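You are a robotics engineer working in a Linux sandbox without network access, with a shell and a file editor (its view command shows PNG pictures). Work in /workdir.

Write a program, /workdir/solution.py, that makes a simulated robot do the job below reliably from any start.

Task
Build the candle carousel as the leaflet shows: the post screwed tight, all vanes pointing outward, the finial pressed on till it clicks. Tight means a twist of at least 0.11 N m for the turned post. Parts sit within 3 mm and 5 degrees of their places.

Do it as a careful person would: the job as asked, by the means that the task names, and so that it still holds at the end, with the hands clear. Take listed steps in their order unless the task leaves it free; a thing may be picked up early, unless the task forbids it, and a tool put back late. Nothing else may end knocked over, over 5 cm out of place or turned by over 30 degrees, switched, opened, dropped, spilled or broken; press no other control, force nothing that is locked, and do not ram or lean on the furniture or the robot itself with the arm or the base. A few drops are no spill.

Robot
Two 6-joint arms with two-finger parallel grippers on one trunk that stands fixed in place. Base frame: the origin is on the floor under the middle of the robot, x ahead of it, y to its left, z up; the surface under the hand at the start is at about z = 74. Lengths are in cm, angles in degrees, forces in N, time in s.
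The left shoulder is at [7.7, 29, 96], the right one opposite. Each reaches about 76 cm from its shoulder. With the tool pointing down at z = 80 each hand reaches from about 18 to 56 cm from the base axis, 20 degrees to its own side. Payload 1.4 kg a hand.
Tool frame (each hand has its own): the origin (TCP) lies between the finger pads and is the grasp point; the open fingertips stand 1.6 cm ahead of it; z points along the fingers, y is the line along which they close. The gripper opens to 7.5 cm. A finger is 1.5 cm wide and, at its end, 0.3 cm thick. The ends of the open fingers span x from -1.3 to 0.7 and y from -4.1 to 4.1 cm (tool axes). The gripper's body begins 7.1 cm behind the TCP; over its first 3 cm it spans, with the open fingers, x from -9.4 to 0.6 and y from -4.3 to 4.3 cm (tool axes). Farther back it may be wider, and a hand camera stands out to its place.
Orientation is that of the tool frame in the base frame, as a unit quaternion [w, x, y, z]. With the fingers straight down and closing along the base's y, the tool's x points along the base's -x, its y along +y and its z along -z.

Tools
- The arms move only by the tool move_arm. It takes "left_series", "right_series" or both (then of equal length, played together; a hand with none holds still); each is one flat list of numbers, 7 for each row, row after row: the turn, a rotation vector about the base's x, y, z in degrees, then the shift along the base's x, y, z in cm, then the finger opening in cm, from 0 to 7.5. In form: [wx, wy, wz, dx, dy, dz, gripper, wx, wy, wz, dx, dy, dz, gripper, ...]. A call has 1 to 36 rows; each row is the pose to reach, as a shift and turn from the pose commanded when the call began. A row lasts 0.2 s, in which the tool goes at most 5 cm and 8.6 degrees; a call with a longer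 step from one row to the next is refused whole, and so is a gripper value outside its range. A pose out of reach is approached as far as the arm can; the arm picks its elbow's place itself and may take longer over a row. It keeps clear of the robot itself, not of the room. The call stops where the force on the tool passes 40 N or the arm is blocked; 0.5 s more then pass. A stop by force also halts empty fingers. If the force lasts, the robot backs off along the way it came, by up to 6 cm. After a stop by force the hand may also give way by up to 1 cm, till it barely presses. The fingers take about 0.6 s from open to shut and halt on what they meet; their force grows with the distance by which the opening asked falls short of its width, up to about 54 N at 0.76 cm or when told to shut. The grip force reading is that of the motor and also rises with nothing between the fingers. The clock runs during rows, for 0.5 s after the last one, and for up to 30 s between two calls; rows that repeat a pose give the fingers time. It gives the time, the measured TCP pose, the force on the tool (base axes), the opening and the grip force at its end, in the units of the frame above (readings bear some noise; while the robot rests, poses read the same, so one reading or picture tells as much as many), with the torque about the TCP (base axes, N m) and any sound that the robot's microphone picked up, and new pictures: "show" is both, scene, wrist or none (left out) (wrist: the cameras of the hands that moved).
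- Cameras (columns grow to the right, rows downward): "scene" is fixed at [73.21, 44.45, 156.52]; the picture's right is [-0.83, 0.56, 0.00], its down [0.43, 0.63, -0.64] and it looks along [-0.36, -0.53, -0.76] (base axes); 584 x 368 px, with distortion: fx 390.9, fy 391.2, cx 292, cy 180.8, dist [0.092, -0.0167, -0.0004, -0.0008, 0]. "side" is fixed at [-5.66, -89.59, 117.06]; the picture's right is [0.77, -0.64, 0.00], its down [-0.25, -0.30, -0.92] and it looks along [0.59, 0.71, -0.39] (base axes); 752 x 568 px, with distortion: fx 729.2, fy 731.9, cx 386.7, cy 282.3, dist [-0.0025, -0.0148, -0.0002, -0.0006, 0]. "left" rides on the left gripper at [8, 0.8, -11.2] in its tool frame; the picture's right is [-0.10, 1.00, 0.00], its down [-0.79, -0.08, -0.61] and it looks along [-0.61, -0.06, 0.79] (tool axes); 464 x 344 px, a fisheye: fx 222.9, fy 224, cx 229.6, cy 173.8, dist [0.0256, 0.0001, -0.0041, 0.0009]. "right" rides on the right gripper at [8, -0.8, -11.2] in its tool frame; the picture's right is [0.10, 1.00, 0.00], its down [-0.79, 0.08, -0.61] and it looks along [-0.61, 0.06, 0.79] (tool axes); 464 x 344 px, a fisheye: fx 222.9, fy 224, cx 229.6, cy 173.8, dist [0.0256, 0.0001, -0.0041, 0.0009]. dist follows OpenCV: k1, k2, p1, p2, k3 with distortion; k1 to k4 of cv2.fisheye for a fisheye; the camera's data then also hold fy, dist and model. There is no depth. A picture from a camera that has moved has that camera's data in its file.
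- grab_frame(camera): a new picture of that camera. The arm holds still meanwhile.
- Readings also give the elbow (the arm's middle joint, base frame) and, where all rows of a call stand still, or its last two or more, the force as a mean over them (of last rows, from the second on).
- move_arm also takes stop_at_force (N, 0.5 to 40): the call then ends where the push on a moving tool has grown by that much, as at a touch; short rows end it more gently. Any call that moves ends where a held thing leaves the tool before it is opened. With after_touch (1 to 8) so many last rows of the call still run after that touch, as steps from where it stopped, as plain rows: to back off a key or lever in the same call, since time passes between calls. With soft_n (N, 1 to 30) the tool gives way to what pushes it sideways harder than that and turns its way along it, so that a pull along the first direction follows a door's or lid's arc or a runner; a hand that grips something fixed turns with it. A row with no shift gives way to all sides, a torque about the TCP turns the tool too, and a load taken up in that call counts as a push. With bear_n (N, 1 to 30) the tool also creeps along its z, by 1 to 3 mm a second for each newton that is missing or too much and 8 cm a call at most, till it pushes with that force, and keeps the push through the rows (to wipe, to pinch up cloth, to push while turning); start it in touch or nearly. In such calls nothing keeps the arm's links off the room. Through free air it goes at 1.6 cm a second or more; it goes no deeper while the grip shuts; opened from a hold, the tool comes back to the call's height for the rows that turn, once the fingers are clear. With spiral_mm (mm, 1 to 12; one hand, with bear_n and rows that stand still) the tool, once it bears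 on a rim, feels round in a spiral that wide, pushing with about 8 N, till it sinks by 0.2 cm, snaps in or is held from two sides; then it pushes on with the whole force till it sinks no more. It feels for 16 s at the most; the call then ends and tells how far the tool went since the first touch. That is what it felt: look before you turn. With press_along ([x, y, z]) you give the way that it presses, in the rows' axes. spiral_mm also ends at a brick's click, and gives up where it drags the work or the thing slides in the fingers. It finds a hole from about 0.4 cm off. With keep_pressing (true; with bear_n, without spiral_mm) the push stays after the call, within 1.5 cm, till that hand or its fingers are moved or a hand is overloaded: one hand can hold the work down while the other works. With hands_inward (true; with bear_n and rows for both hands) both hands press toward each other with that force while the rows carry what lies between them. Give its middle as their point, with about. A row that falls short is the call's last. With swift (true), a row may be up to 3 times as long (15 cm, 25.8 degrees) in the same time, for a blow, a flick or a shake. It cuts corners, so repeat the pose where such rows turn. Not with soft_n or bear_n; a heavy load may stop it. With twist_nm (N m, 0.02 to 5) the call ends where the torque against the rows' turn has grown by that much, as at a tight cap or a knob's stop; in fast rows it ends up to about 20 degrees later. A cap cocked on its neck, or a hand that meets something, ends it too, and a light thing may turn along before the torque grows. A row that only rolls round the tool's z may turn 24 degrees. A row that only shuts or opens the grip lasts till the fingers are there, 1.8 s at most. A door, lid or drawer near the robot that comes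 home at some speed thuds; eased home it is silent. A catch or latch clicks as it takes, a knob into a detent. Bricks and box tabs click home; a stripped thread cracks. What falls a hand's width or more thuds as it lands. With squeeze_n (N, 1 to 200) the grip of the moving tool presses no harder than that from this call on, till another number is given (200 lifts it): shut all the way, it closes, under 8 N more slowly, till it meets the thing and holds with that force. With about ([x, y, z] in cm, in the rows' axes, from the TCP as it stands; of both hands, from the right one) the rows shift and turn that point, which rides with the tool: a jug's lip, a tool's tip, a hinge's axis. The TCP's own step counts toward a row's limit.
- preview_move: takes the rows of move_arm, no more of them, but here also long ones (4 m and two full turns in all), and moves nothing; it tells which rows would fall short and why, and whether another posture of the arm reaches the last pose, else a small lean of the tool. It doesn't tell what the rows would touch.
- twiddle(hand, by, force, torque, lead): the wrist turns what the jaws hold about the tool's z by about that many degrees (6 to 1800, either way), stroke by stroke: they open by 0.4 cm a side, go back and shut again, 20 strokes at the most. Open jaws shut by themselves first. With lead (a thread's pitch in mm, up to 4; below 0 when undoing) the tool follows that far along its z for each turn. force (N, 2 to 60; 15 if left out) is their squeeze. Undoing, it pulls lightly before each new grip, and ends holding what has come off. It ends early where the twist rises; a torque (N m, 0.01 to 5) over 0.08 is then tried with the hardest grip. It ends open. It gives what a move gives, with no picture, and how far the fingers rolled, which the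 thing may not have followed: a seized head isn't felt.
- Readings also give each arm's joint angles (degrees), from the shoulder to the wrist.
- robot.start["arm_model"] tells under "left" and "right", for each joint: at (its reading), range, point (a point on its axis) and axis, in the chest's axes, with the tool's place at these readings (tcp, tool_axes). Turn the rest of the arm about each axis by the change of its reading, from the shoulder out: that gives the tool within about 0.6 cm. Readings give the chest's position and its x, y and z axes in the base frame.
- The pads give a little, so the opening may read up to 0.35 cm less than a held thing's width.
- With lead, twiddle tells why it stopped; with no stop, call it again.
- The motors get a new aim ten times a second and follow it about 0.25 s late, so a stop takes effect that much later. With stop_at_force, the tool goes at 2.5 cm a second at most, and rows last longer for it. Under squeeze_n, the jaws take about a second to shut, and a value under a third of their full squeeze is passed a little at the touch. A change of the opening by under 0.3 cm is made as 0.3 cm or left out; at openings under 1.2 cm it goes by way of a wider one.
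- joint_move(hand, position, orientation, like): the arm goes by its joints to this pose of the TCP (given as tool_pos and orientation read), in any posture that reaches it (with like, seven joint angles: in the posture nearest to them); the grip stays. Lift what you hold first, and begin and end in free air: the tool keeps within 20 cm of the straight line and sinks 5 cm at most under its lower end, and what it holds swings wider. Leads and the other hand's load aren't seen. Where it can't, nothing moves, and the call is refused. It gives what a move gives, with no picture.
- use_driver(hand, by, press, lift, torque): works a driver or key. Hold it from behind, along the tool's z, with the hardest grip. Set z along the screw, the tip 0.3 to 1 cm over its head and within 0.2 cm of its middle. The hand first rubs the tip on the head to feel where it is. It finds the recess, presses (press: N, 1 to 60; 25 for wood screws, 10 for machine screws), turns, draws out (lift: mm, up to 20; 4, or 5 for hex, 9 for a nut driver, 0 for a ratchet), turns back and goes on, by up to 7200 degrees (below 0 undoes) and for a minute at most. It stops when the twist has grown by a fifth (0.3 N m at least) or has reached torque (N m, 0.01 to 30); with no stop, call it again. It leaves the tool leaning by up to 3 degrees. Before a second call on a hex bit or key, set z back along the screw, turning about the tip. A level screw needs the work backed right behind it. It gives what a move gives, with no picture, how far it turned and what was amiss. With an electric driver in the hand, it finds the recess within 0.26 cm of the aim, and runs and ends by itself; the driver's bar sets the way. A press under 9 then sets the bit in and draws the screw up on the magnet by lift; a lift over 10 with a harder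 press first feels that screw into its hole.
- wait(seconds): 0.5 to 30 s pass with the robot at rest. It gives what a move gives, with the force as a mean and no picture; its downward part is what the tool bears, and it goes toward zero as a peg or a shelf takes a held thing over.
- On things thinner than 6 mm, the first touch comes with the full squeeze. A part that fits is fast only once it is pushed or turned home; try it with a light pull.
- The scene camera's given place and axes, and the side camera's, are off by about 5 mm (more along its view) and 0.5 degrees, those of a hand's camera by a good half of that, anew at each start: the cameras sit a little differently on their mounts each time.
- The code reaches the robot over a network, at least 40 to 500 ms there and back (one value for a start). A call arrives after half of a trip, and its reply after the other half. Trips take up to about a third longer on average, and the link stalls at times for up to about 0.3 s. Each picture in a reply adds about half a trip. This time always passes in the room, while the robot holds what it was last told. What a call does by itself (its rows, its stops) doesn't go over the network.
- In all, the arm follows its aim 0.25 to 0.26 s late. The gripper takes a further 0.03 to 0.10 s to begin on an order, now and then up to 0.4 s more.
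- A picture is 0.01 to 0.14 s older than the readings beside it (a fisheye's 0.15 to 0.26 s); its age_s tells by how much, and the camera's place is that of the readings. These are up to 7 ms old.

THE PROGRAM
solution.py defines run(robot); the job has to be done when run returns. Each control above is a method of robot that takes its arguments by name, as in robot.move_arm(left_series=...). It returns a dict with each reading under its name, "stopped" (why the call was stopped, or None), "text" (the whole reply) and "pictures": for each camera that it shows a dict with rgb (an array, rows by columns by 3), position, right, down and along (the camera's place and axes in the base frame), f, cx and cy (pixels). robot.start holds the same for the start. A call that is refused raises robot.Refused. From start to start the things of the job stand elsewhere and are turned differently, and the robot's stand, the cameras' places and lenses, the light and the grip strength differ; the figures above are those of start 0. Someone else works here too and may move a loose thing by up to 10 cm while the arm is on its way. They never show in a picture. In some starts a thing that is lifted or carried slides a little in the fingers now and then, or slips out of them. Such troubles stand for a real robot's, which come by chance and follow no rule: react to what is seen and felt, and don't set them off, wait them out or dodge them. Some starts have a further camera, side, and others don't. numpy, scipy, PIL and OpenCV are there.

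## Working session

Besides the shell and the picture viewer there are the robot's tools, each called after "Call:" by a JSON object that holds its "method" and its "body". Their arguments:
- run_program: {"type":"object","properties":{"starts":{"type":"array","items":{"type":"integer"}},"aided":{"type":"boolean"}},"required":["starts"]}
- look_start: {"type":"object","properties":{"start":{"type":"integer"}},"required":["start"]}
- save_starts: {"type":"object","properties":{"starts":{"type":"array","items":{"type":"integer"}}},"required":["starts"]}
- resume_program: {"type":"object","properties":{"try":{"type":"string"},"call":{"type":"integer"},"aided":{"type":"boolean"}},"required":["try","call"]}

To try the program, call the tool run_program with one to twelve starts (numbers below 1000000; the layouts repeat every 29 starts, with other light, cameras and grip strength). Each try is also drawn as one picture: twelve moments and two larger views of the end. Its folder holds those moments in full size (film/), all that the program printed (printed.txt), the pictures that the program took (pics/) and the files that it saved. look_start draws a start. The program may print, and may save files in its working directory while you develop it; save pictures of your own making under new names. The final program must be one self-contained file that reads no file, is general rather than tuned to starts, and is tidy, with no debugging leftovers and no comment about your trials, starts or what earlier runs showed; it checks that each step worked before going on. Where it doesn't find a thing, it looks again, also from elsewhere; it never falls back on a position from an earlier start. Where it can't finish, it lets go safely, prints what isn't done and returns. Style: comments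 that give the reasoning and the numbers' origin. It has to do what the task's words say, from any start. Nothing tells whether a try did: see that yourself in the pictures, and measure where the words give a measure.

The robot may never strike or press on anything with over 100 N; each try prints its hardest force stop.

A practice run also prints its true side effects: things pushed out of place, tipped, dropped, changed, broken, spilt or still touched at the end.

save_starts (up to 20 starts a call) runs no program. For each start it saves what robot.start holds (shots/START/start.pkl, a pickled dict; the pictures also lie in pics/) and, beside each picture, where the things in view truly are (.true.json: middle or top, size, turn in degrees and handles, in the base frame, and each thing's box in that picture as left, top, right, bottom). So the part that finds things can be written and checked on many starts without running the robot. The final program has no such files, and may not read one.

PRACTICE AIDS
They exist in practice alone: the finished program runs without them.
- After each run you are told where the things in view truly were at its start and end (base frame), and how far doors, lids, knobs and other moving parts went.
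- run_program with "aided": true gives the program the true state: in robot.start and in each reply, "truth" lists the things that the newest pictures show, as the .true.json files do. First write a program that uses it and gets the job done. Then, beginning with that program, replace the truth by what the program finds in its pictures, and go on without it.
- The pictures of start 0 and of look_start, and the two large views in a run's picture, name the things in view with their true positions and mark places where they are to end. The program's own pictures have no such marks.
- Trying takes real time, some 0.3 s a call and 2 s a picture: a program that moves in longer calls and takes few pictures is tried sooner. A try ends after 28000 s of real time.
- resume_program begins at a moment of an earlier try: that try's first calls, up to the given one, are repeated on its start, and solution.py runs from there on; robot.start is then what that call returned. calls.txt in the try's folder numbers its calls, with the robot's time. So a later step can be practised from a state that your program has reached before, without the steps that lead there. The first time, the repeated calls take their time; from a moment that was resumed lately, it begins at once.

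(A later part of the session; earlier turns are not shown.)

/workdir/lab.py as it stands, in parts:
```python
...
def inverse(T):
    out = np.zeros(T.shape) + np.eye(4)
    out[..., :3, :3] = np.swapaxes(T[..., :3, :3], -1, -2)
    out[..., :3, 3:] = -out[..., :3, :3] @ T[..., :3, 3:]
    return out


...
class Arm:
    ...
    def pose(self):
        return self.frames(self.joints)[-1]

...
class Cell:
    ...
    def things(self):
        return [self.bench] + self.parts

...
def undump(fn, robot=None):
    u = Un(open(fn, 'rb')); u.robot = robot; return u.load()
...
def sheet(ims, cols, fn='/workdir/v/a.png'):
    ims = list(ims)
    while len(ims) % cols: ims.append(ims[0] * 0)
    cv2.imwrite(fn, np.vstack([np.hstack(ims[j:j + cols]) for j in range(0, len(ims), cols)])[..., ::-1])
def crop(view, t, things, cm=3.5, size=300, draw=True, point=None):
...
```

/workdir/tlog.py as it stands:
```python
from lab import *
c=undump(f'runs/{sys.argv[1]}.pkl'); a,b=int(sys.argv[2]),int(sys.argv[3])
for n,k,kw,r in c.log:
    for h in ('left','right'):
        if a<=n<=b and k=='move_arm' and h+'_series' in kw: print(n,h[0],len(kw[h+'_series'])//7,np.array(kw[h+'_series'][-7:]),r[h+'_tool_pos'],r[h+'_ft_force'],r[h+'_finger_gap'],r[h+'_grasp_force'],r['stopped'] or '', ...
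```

```bash
cd /workdir && cat > tt.py <<'E'
from lab import *
ims=[]
for r in ('036_start1/f57','036_start5/f57','036_start7/f60','036_start10/f392','036_start13/f271','036_start12/f345'):
    c=undump(f'runs/{r}.pkl'); v=c.views[-1]; t=c.current
    print(r,t.pose[:3,3],t.tilt, v.arm.name, v.gap, (inverse(t.pose)@v.pose@inverse(v.arm.camera))[:3,3])
    ims+=[crop(v,t,c.things(),3.5,380,False),crop(v,t,c.things(),3.5,380,'all')]
sheet(ims,4)
E
OMP_NUM_THREADS=1 python tt.py; python tlog.py 036_start5/f57 48 57 1;  python tlog.py 036_start10/f392 384 392 1
```

```text
036_start1/f57 [47.61  8.98 74.  ] 0.0026801370423926484 left 3.36 [-0.1  -0.08  4.28]
036_start5/f57 [47.88  0.98 74.01] 0.005304625455101862 right 3.35 [-0.12 -0.14  4.03]
036_start7/f60 [42.99  2.82 74.  ] 0.0029432703220882007 left 3.35 [-0.17  0.08  4.24]
036_start10/f392 [38.68  9.35 74.  ] 0.0003569743906820935 right 3.36 [0.02 0.   4.3 ]
036_start13/f271 [57.35 42.72 74.1 ] 1.871530927106727 left 3.38 [-0.09 -0.01  4.13]
036_start12/f345 [64.3  31.22 74.  ] 0.00036092820177767746 left 3.36 [-0.41  1.38  3.89]
49 r 6 [ 0.26 -0.51 -1.87  0.82 -1.06 -3.4   3.38] [47.83, 0.32, 78.03] [-0.7, 0.3, 3.2] 3.35 0.0  
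51 r 5 [ 2.61  1.17  1.92 -0.47  0.59 -0.86  3.38] [47.98, 0.44, 76.73] [1.3, 2.4, 3.4] 3.35 0.1  
52 r 4 [ 0.19  0.93 -0.03 -0.19  0.1   1.02  3.38] [47.88, 0.55, 76.78] [-10.9, -5.8, 0.4] 3.35 0.2  
53 r 4 [-2.19 -1.68  0.14  0.56 -0.59  0.15  3.38] [47.99, 0.43, 77.08] [-12.0, -6.8, 0.7] 3.35 0.0  
54 r 3 [0. 0. 0. 0. 0. 0. 0.] [48.17, 0.47, 77.43] [-5.5, -3.5, 0.6] 3.06 29.2  
55 r 3 [0. 0. 0. 0. 0. 0. 0.] [48.17, 0.45, 77.42] [-5.5, -2.6, 1.3] 3.06 29.3  
56 r 3 [0.   0.   0.   0.   0.   0.   3.38] [48.18, 0.43, 77.4] [-2.6, -0.6, 1.6] 3.35 0.1  
57 r 8 [ 2.16 -3.72 -0.04  1.1   0.37  7.1   3.38] [48.29, 0.32, 80.87] [1.8, 0.8, -4.6] 3.35 0.0  
385 r 7 [ 1.56  1.54 -1.31  0.16 -0.36 -3.3   3.38] [38.77, 10.55, 78.57] [-1.6, 0.1, 2.3] 3.36 0.0  
387 r 6 [ 0.09 -0.09  3.29 -0.91  0.51 -1.18  3.38] [38.41, 10.78, 77.2] [0.9, 1.5, 3.2] 3.36 0.1  
388 r 4 [-1.65 -1.39 -2.17  0.64 -0.24  0.67  3.38] [38.5, 10.64, 77.35] [-10.7, -12.3, 1.0] 3.36 0.1  
389 r 3 [0. 0. 0. 0. 0. 0. 0.] [38.49, 10.64, 77.34] [-1.0, -2.5, 3.0] 3.01 32.9  
390 r 3 [0. 0. 0. 0. 0. 0. 0.] [38.48, 10.63, 77.35] [0.3, -1.5, 4.8] 2.97 32.0  
391 r 3 [0.   0.   0.   0.   0.   0.   3.38] [38.51, 10.58, 77.42] [0.3, 0.9, 0.2] 3.39 0.2  
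392 r 8 [ 2.74 -2.74  0.98  1.5   0.03  7.27  3.38] [38.97, 10.39, 81.13] [-0.5, -0.1, -3.5] 3.39 0.1  
```

View /workdir/v/a.png

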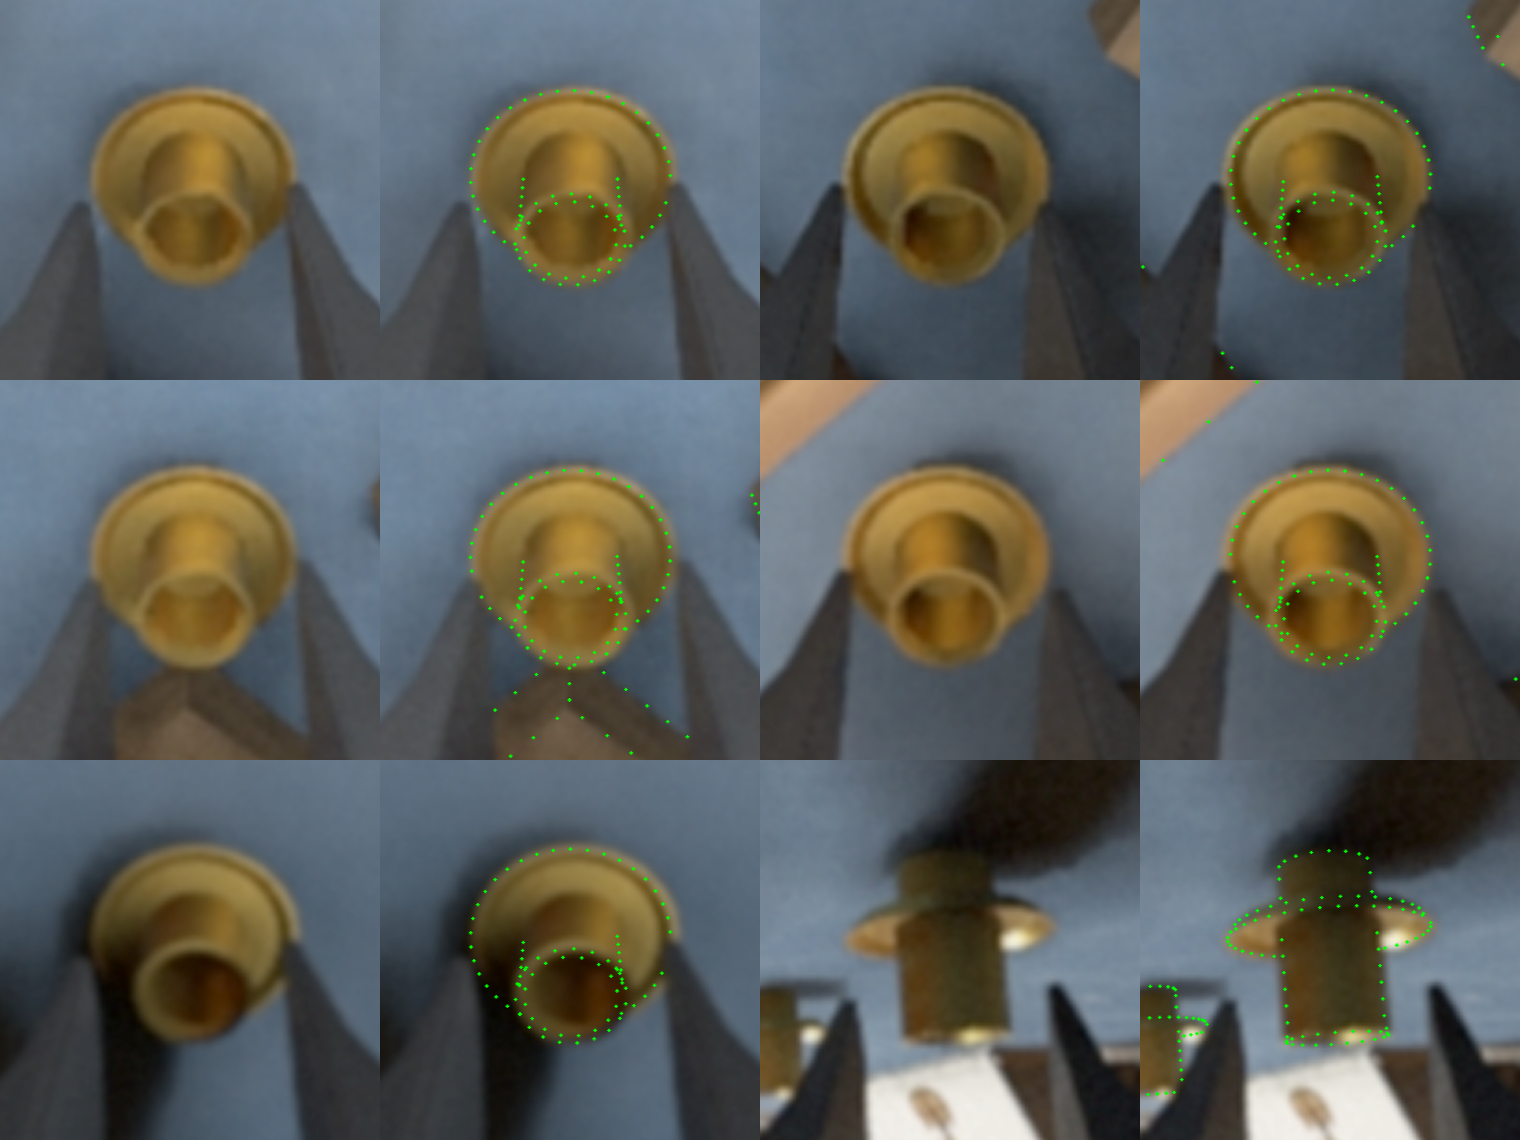

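```bash
cd /workdir; wc -l src/*.py
```

```text
   201 src/10_geometry.py
   128 src/20_kinematics.py
   132 src/30_arm.py
   209 src/40_shapes.py
   280 src/50_vision.py
   232 src/55_search.py
   286 src/60_cell.py
   175 src/70_survey.py
   108 src/75_grasps.py
   324 src/80_hands.py
   134 src/85_fit.py
   118 src/87_turn.py
   298 src/90_job.py
  2625 total
```

```bash
cd /workdir; cat src/75_grasps.py src/80_hands.py
```

```text
# ---------------------------------------------------------------------------------------------
# Ways to hold each part: tool poses in the part's frame.
# ---------------------------------------------------------------------------------------------

FINGERTIP = FINGER[0][0]
ROUND = turn(Z, np.arange(0, 360, 15))


class Grasps:
    """For each grasp: the tool's pose, the width between the pads, how much wider the fingers open
    for it, what speaks against it, and whether the part can be fitted in it or only moved."""

    def __init__(self, rows, squeeze, turns=ROUND):
        self.poses, self.width, self.slack, self.cost, self.fits = (np.array(column) for column in zip(*rows))
        self.squeeze, self.turns = squeeze, turns
        self.opening = self.width + self.slack

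    def opening_for(self, which, slew):
        """Askew, the part is wider, and the fingers' own width of some 2 cm adds to that."""
        slew, blade = np.radians(abs(slew)), self.width[which] < 0.3
        return np.minimum((self.opening[which] + 2.4 * blade * (slew > 0)) / np.cos(slew) + 2 * np.tan(slew), 7.5)


def slewed(tools, degrees):
    """Tool poses turned about the pads: so that they close level, and then about the upright."""
    if not degrees:
        return tools
    pads, closing = shift(*np.moveaxis((tools @ shift(z=1))[..., :3, 3], -1, 0)), tools[..., :3, 1]
    level = unit(np.cross(UP, closing)) * (90 - angle(closing, UP))[..., None]
    level = motion(np.c_[level.reshape(-1, 3), 0 * level.reshape(-1, 3)]).reshape(tools.shape)
    return pads @ turn(Z, degrees) @ level @ inverse(pads) @ tools


def pinch(point, closing, approach, past):
    """The tool's pose with its fingertips so far past a point."""
    return frame(np.cross(closing, approach), approach, np.array(point, float)) @ shift(z=past - FINGERTIP)


def on_axis(pitch, past, height=0.0, floor=None):
    """A grasp of something round, leaning from its axis; with a floor, just above that."""
    T = pinch(height * UP, np.eye(3)[Y], turn(Y, pitch)[:3, :3] @ -UP, past)
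    if floor is None:
        return T
    tips = moved(T, FINGER_POINTS[:, :3])
    return shift(z=floor - tips[np.abs(tips[:, 0]) < 4.2, 2].min()) @ T


def vane_grasps():
    """Its block is held by either pair of sides. Lying, it offers only the pair across the blade's
    root, where the fingertips must stop at the blade. To move it, its ends or its blade will do."""
    rows, shape = [], SHAPES["vane"]
    face = box((0,), np.linspace(-0.55, 0.55, 8), np.linspace(0.05, 1.67, 12))
    blade = Solids.around(shape.clouds[2])
    wheel = Solids.join([SHAPES["hub"].solids] + [shape.solids.at(T) for T in HUB_HOLES[1:]]).at(inverse(HUB_HOLES[0]))

    def fits(T, opening):       # whether it could go in as the last one, between five others
        return wheel.clearance(carried(T @ shift(z=[0, -1, -2]), hand_spheres(opening))).min() > 0.1

    for sign in (1, -1):
        closing = sign * np.eye(3)
        for pitch in range(-45, 46, 15):
            T = pinch((-0.1, 0, 1.05), closing[Y], turn(Y, pitch)[:3, :3] @ -UP, 0.45)
            if blade.clearance(carried(T, hand_spheres(1.2))) > 0:
                rows.append((T, 1.18, 1.2, 0.002 * abs(pitch), fits(T, 2.4)))
        for lean in range(10, 81, 10):
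            tries = []
            for across, past in zip(*grid(np.arange(-0.6, 0.7, 0.1), np.arange(-0.9, 0.5, 0.05))):
                T = pinch((0, 0, 0.83), closing[X], turn(X, lean)[:3, :3] @ -UP, past) @ shift(x=across)
                x, _, z = moved(inverse(T), face).T
                covered = (z < FINGERTIP) & (x < FINGER_FRONT) & (x > -0.7 - 0.85 * (FINGERTIP - z))
                if hand_solids(2.0).clearance(carried(inverse(T), spheres(BLADE_ROOT))) > 0.1:
                    tries.append((covered.mean(), T))
            covered, T = max(tries, key=lambda pair: pair[0])
            rows.append((T, 1.38, 1.1, 1.5 - 3 * covered, fits(T, 2.5)))
        for lean in range(0, 360, 15):
            T = pinch((0, 0, 0.15), closing[Z], turn(Z, lean)[:3, :3] @ np.eye(3)[Y], 0.25)
            rows.append((T, 3.15, 1.6, 0.6, False))
        for lean in range(0, 360, 20):
            T = BLADE @ pinch((5.2, 0, 0), closing[Z], turn(Z, lean)[:3, :3] @ np.eye(3)[Y], 0.3)
            if np.cos(np.radians(lean + 90)) < 0.8:
                rows.append((T, 0.2, 1.4, 1.2, False))
    return Grasps(rows, 30, np.eye(4)[None])


BLADE_ROOT = moved(BLADE, box((1.05, 1.2), np.linspace(-0.75, 0.75, 9), (-0.1, 0.1)))
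PITCHES = (0, 12, -12, 24, -24, 34, -34, 43, -43, 50, -50, 56, -56)
STEEP = tuple(sign * pitch for pitch in range(30, 151, 10) for sign in (1, -1))
FLAT = tuple(sign * pitch for pitch in (40, 46, 52, 128, 134, 140) for sign in (1, -1))     # to reach far
GRASPS = {
    "base": Grasps([(on_axis(p, 0.5, floor=BASE_TOP + 0.15), 0.46, 1.8, abs(p) / 60, True) for p in PITCHES], 200),
    "hub": Grasps([(on_axis(p, 0.9, floor=HUB_TOP + 0.25), 2.38, 1.8, abs(p) / 90, True) for p in PITCHES], 35),
    "socket": Grasps([(on_axis(p, 0.9, floor=1.55), 1.78, 1.6, abs(p) / 90, True) for p in PITCHES]
                     + [(on_axis(p, 0.5, 2.5), 1.78, 1.6, 1.5, abs(p) < 75) for p in STEEP if 55 < abs(p) < 95]
                     + [(on_axis(p, 0.25, 2.85), 1.8, 1.6, 1.8, False) for p in (49, -49, 52, -52, 55, -55)], 35),
    "taper": Grasps([(on_axis(p, 1.3, 4.4), 1.36, 1.6, abs(p) / 90, True) for p in PITCHES]
                    + [(on_axis(p, 0.3, 4.0), 1.36, 1.6, 1.5, abs(p) < 75) for p in STEEP], 25),
    # The post is screwed on from above, with the palm just clear of its pin.
    "post": Grasps([(on_axis(0, FINGERTIP, 11.5), 2.6, 1.6, 0, True)]
                   + [(on_axis(p, 0.8, h), 2.62, 1.8, abs(h - 7) / 8, False) for p in STEEP for h in (6, 8, 10)]
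                   + [(on_axis(p, 0.6, 0.8), 4.18, 1.6, 1.6, False) for p in FLAT]
                   + [(on_axis(p, 0.3, 12.8), 2.1, 1.6, 1.6, False) for p in FLAT], 200),
    "finial": Grasps([(on_axis(p, 0.6, 1.2), 2.24, 1.6, abs(p) / 90, abs(p) < 85) for p in (0, 15, -15) + STEEP], 200),
    "vane": vane_grasps(),
}
# The hub is spun by the pin on its top, lightly, so that the pads slip before the carousel lifts.
PIN_GRASPS = Grasps([(on_axis(p, 0.5, floor=HUB_BOSS + 0.33), 0.76, 2.0, abs(p) / 90, False) for p in PITCHES], 10)


# ---------------------------------------------------------------------------------------------
# Handling: choosing grasps, picking parts up and putting them down.
# ---------------------------------------------------------------------------------------------

BACK_OFF, LIFT = 3.5, 3.0       # cm from which a hand comes to a part, and a part to its place
ABSENT = 0.33                   # a thing that is there shows 0.6 to 0.9 of its edges; chance gives 0.2
EMPTY = 0.07                    # the fingers' gap with nothing between; a vane's blade reads 0.13
HOP = 2.5                       # what speaks against putting a part down on the way (see rate)


def below(share, limit):
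    return share is not None and share < limit


class Lost(Failed):
    """A part is not where it was thought to be."""

    def __init__(self, part):
        super().__init__(f"the {part.kind} is not where it was")
        self.part = part


class Blocked(Failed):
    """No hand can get at a part."""

    def __init__(self, part):
        super().__init__(f"no way was found to take the {part.kind}")
        self.part = part


class Hands(Survey):
    site = None     # where the carousel is built

    # ----- planning -----

    def wheel(self):
        """The vanes in the hub. Plans for the next one leave them out, as they can be spun aside."""
        return [t for t in self.parts if t.kind == "vane" and t.host]

    def wheel_to_come(self, part):
        """The space that the vanes will fill by the time that this part is wanted."""
        clouds = [drum(11.8, 17.2, 19.8) + self.site] * (part.kind in ("vane", "finial"))
        return Solids.around(*clouds)

    def rate(self, arm, poses, grasps, which, scene, rise=LIFT, slew=0):
        """What speaks against holding a part at each of its poses (..., 4, 4) in each of the grasps:
        joints near their ends and little room. Infinite where the hand can't get there and away."""
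        tools = slewed(poses[..., None, :, :] @ grasps.poses[which], slew)
        shape, tools = tools.shape[:-2], tools.reshape(-1, 4, 4)
        opening = np.broadcast_to(grasps.opening_for(which, slew), shape).ravel()
        cost, k = np.zeros(len(tools)), np.arange(len(tools))
        for up, back, least, weight in ((0, 0, 0.08, 0.1), (0, BACK_OFF, 0.4, 0.2), (rise, 0, 0.2, 0.2),
                                        (rise / 2, 0, 0.08, 0.05), (0, BACK_OFF / 2, 0.08, 0.05)):
            joints = arm.solve(shift(z=up) @ tools[k] @ shift(z=-back))
            spare = spare_range(joints)
            k, joints, spare = k[spare > 0], joints[spare > 0], spare[spare > 0]
            room = self.room(arm, joints, scene, opening[k]) if len(k) else spare
            cost[k] += 0.9 / (spare + 2) + weight / np.maximum(room, least)
            k = k[room > least]
        # A hand that leans over to the other's side is in the way of that one's camera.
        out, across = np.full(len(tools), np.inf), -arm.side * (tools[:, 1, :3] @ [-4.4, 0, -12])
        out[k] = (cost + 0.04 * np.maximum(across + 3, 0))[k]
        return out.reshape(shape)

    def rests(self, part, scene):
        """Poses in which the part could be put down, each in all the turns that look the same."""
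        ways = [] if part.kind == "vane" else [ROUND]
        if part.kind in LIES:
            flips = turn(Z, [0] if part.kind == "vane" else [0, 180])
            ways += [yaw @ LIES[part.kind] @ flips for yaw in turn(Z, np.arange(0, 360, 20) + self.random.uniform(0, 20))]
        points = self.bench_points(1.5, 0.0)
        local = moved(inverse(self.bench.pose), points)
        free = np.minimum(scene.clearance(spheres(points + UP)[:, None], 8), local[:, 0] + 1.5)
        free = np.minimum(free, norm(points - self.site) - (12 if part.kind != "base" else -np.inf))
        nearest, out = KDTree(points[:, :2]), []
        for way in ways:
            middle = moved(way[0], part.shape.middle[None])[0] * (1, 1, 0)
            off, k = nearest.query(points[:, None, :2] + (moved(way[0], part.shape.marks[:16]) - middle)[:, :2])
            slack = (free[k] - off).min(1) - 1.2
            for arm in self.arms:       # with room round it, and about 39 cm out, where the hand is most nimble
                worth = np.minimum(slack, 3) - np.abs(norm(points[:, :2] - (6, 30 * arm.side)) - 39) / 4
                worth = np.where(slack > 0, worth + self.random.uniform(0, part.tries, len(points)), -np.inf)
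                for _ in range(3 if len(ways) > 1 and len(way) < 3 else 5):
                    if worth.max() > -6:
                        spot = points[np.argmax(worth)]
                        out.append(shift(*(spot - middle)) @ way)
                        worth[norm(points - spot) < 8] = -np.inf
        if not out:
            raise Failed(f"there is no free spot for the {part.kind}")
        return out

    def picks(self, part, slew=0, without=(), more=()):
        """What speaks against each arm's taking the part, in each of its turns, in each grasp."""
        grasps, scene = GRASPS[part.kind], Solids.join([self.obstacles(but=[part] * (not slew) + list(without)), *more])
        return grasps.cost + [self.rate(arm, part.pose @ grasps.turns, grasps, slice(None), scene, LIFT, slew)
                              for arm in self.arms]

    def choose(self, part, seats, rise, clear_site=False):
        """How to go on with a loose part: how to take it (see pick), and where to put it down first
        (None if it can go straight to a seat)."""
        grasps, scene = GRASPS[part.kind], self.obstacles(but=[part])
        every, fitting = np.arange(len(grasps.cost)), np.flatnonzero(grasps.fits)
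        if part.kind not in ("vane", "base", "hub") and part.tilt > 3:     # so that the pads can close level
            part.pose, part.anchor = frame(-UP, part.pose[:3, 2], part.pose[:3, 3]), None
        if part.anchor is None:     # far things are often seen a little too low
            part.pose = shift(z=max(-self.bench.height_of(part), 0)) @ part.pose
        picks = self.picks(part)
        finish = np.full((2, len(every)), np.inf)
        at_seat = self.obstacles(but=[part] + self.wheel()) if part.kind == "vane" else scene
        finish[:, fitting] = [self.rate(arm, seats, grasps, fitting, at_seat, rise).min(0) for arm in self.arms]
        onward, spot = finish + (np.inf if clear_site else 0), np.full(finish.shape, -1)
        if (picks.min(1) + onward).min() > (HOP + 3 if part.kind != "base" else 99):
            rests = self.rests(part, scene)
            first = np.cumsum([0] + [len(r) for r in rests[:-1]])
            crowded = Solids.join([scene] + [self.wheel_to_come(part)] * (clear_site or bool(self.wheel())))
            at = np.array([np.minimum.reduceat(self.rate(arm, np.concatenate(rests), grasps, every, crowded), first)
                           for arm in self.arms])
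            later = finish if np.isfinite(finish).any() else np.where(grasps.fits, 0, np.inf)[None]
            for _ in range(3):      # the least still to come from each rest, over up to three more picks
                rest_cost = (at + grasps.cost + later[:, None]).min((0, 2)) + HOP
                via = at + rest_cost[:, None]
                later = np.minimum(later, via.min(1))
            spot = np.where(via.min(1) < onward, via.argmin(1), -1)
            onward = np.minimum(onward, via.min(1))
        # A far part that lies crosswise is taken askew, which only does for moving it.
        for slews in ((0,), (15, -15), (30, -30), (45, -45))[:1 if part.tilt < 20 or part.kind == "base" else 4]:
            if slews[0]:
                onward, spot = via.min(1), via.argmin(1)
            total = np.array([self.picks(part, slew) if slew else picks for slew in slews]) + onward[:, None]
            total += self.random.uniform(0, 1.5 * part.tries, total.shape)      # after a failure, try another way
            if np.isfinite(total.min()):
                s, a, k, g = np.unravel_index(np.argmin(total), total.shape)
                return (self.arms[a], g, grasps.turns[k], slews[s]), None if spot[a, g] < 0 else rests[spot[a, g]]
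        raise Blocked(part)

    # ----- looking closely -----

    def match(self, views, doubts, reaches, guesses=()):
        """Fit the things in doubts, and the cameras, to the views. Returns for each thing how well the
        pictures bear it out, or None if they show too little of it."""
        marks = [t for t in self.things() if t not in doubts and (t.in_hand is None or any(v.arm.held is t for v in views))
                 and min(norm(t.middle - v.pose[:3, 3]) for v in views) < 30 + t.shape.size]

        def state():
            return [(v, "slip", v.slip) for v in views] + [(t, name, getattr(t, name)) for t in self.parts
                                                           for name in ("pose", "seat", "in_hand", "anchor")]

        def fitted(start, doubts, reaches):
            for entry in start:
                setattr(*entry)
            adjust(views, doubts, self.things(), reaches, marks)
            scene = Solids.join(t.solids() for t in self.things())
            shares = {t: support(views, t, scene) for t in doubts}
            worth = sum(share * min(count, 60) for share, count in shares.values())
            return worth, {t: share if count > 12 else None for t, (share, count) in shares.items()}, state()

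        before = state()
        worth, shares, after = fitted(before, doubts, reaches)
        worst = min(doubts, key=lambda t: 1 if shares[t] is None else shares[t])
        if below(shares[worst], 0.55):      # it may have spun, slid or been nudged beyond the fit's reach
            fitted(before, doubts, ())
            loose = {**doubts, worst: worst.doubt}
            best = max((fitted(before + change, loose, (9, 6, 3, 2)) for change in worst.other_guesses() + list(guesses)),
                       key=lambda result: result[0], default=(0,))
            trace("guessed", worst.kind, round(shares[worst], 2), round(worth), round(best[0]))
            if best[0] > worth + 5:
                worth, shares, after = best
        fitted(after, doubts, ())
        return shares

    def look(self, arms, doubts, reaches=(7, 5, 3, 2), guesses=()):
        """Take a picture with each of these hands, match it, and correct the hand's place by it."""
        self.views = [self.snap(arm) for arm in arms]
        shares = self.match(self.views, doubts, reaches, guesses)
        for view in self.views:
            view.arm.fix = motion(numbers(view.pose @ inverse(view.model) @ view.fix))     # kept a true rotation
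        return shares

    def expect(self, arms, doubts, reaches=(7, 5, 3, 2), guesses=()):
        """Look, and raise Lost for a thing that plainly isn't there."""
        before = {t: (t.pose, t.seat) for t in doubts}
        shares = self.look(arms, doubts, reaches, guesses)
        trace("look", " ".join(f"{t.kind} {shares[t] and round(shares[t], 2)} {np.round(t.pose[:3, 3] - before[t][0][:3, 3], 2)}" for t in doubts))
        for t, share in shares.items():
            if below(share, ABSENT):
                shot(self, t, 6)
                t.pose, t.seat = before[t]
                carry_along(self.parts)
                raise Lost(t)
        return shares

    # ----- picking and placing -----

    def set_grip(self, arm, opening, **options):
        arm.grip = float(np.clip(opening, 0, 7.5))
        for _ in range(2):
            with suppress(Stopped):     # as when the pads slip off an edge; the opening will tell
                return self.send(arm, np.array([arm.aim] * 3), **options)

    def shut(self, arm, squeeze):
        """Under a set squeeze the jaws take a second, which is two such calls."""
        for _ in range(2):
            self.set_grip(arm, 0, squeeze_n=squeeze)

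    def reach(self, arm, T, opening=None, but=()):
        """Bring the tool to a pose by a free way, with the other arm out of it."""
        arm.fix = np.eye(4)
        if opening is not None:
            arm.grip = arm.gap = opening
        goal = arm.solve(T)
        if spare_range(goal) < -3:
            raise Failed(f"the {arm.name} arm can't reach that far")
        other = self.other(arm)
        if other.held is None and other.solids().clearance(arm.spheres(goal), 9) < 8:
            self.rest(other)
        if not self.travel(arm, goal, but):
            self.rest(other)
            if not self.travel(arm, goal, but):
                raise Failed(f"the {arm.name} arm has no free way")

    def close_on(self, arm, tool, squeeze):
        self.glide(arm, tool, 0.3)
        miss = self.trim(arm, tool, FINGERTIP * UP, (2, 2, 2, 0.13, 0.13, 0.11), 3)
        self.shut(arm, squeeze)
        trace("closed", round(miss, 1), arm.gap, numbers(inverse(tool) @ arm.pose))

    def pick(self, part, arm, grasp, twist, slew):
        grasps = GRASPS[part.kind]
        hold, opening = twist @ grasps.poses[grasp], grasps.opening_for(grasp, slew)
        trace("pick", part.kind, arm.name, grasp, slew, np.round(part.middle, 1), round(angle((part.pose @ hold)[:3, 2], -UP)))
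        self.reach(arm, slewed(part.pose @ hold, slew) @ shift(z=-BACK_OFF), opening)
        self.expect([arm], {part: part.doubt / 2})
        self.glide(arm, slewed(part.pose @ hold, slew) @ shift(z=-1.2))
        self.expect([arm], {part: part.doubt / 4}, (4, 3, 2))
        self.close_on(arm, slewed(part.pose @ hold, slew), grasps.squeeze)
        if not -0.4 < arm.gap - grasps.width[grasp] < 0.25 or arm.gap < EMPTY:
            self.let_go(arm, opening)
            raise Lost(part)
        # The pads square the part up and centre it; in their plane it stays where it lay.
        slid = numbers(inverse(arm.pose) @ slewed(part.pose @ hold, slew)) * (0, 1, 0, 1, 0, 1)
        arm.held, arm.grasp, arm.grasp_spoilt = part, grasp, False
        part.in_hand = part.anchor = motion(slid) @ inverse(hold)
        askew = [inverse(slewed(arm.pose, left)) @ arm.pose @ part.in_hand for left in np.linspace(0, slew, 1 + abs(slew) // 8)[1:]]
        self.glide(arm, shift(z=LIFT) @ arm.pose)
        self.expect([arm], {part: CARRIED}, guesses=[[(part, "in_hand", T), (part, "anchor", T)] for T in askew])

    def let_go(self, arm, opening, away=BACK_OFF):
        """Open and draw back along the fingers."""
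        if arm.held is not None:
            arm.held.in_hand = arm.held.anchor = None
            arm.held = None
        self.set_grip(arm, opening)
        for back in np.arange(away, 0.9, -1):
            if spare_range(arm.solve(arm.pose @ shift(z=-back))) > -4:
                return self.glide(arm, arm.pose @ shift(z=-back))

    def best_of(self, arm, poses, rise):
        """That one of the held part's possible poses which suits the arm best, as it now holds it."""
        part, grasps = arm.held, GRASPS[arm.held.kind]
        as_held = Grasps([(inverse(part.in_hand), grasps.width[arm.grasp], grasps.slack[arm.grasp], 0, True)], 0)
        scene = self.obstacles(but=[part])
        cost = self.rate(arm, poses, as_held, [0], scene, rise)[:, 0]
        if not np.isfinite(cost.min()):     # it sits a little otherwise than planned
            joints = arm.solve(poses @ as_held.poses[0])
            cost = np.where(spare_range(joints) > -3, 0, np.inf)
            cost[cost == 0] = -self.room(arm, joints[cost == 0], scene, as_held.opening[0])
            if cost.min() > 0.15:
                raise Failed(f"the {part.kind} can't be brought to its place as it is held")
        return int(np.argmin(cost))

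    def put_down(self, arm, poses):
        part = arm.held
        pose = poses[self.best_of(arm, poses, LIFT)]
        trace("put", part.kind, np.round(pose[:3, 3], 1), round(angle(pose[:3, 2], UP)))
        self.reach(arm, shift(z=LIFT) @ pose @ inverse(part.in_hand))
        self.expect([arm], {part: CARRIED})
        self.glide(arm, shift(z=0.7) @ pose @ inverse(part.in_hand))
        self.glide(arm, shift(z=-0.25) @ pose @ inverse(part.in_hand), 0.25, learn=False)
        trace("down", numbers(inverse(pose) @ part.pose))
        self.glide(arm, arm.pose, learn=False)      # or the hand would plunge as it opens
        yaw = numbers(part.pose @ inverse(pose))[2]
        part.pose = shift(*(part.pose - pose)[:2, 3]) @ shift(*pose[:3, 3]) @ turn(Z, yaw) @ shift(*-pose[:3, 3]) @ pose
        self.let_go(arm, GRASPS[part.kind].opening[arm.grasp])
        self.expect([arm], {part: STANDING * (1 if part.tilt < 1 else (30, 30, 1, 1, 1, 5))}, (12, 7, 4, 2))

    def move_aside(self, part, seats):
        """Put a part down at a free spot, from which it is easy to take it to one of the seats."""
        self.current = part
        take, rest = self.choose(part, seats, LIFT, clear_site=True)
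        self.pick(part, *take)
        self.put_down(take[0], rest)

    def set_down(self, arm):
        """Get rid of the held part: as it would lie or stand, or else as it is held, to topple as it will."""
        part = arm.held
        poses = np.concatenate(self.rests(part, self.obstacles(but=[part])))
        try:
            self.best_of(arm, poses, LIFT)
        except Failed:
            held = shift(*-part.middle) @ part.pose
            held = shift(z=TABLE - moved(held, part.shape.points)[:, 2].min()) @ held
            spots = np.unique(np.round(moved(poses, part.shape.middle[None])[:, 0, :2]), axis=0)
            poses = (shift(*spots.T)[:, None] @ ROUND @ held).reshape(-1, 4, 4)
        self.put_down(arm, poses)

    def fetch(self, part, seats, rise, make_ready=None):
        """Get the part into a hand in a grasp that can take it to one of the seats. Returns the arm.
        make_ready(arm, grasp) is called while both hands are still free."""
        for arm in self.arms:
            if arm.held is part:
                return arm
            if arm.held is not None:
                self.set_down(arm)
        for _ in range(5):
            take, rest = self.choose(part, seats, rise)
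            if rest is None and make_ready:
                make_ready(*take[:2])
            self.pick(part, *take)
            if rest is None:
                return take[0]
            self.put_down(take[0], rest)
        raise Failed(f"the {part.kind} could not be turned the right way")
```

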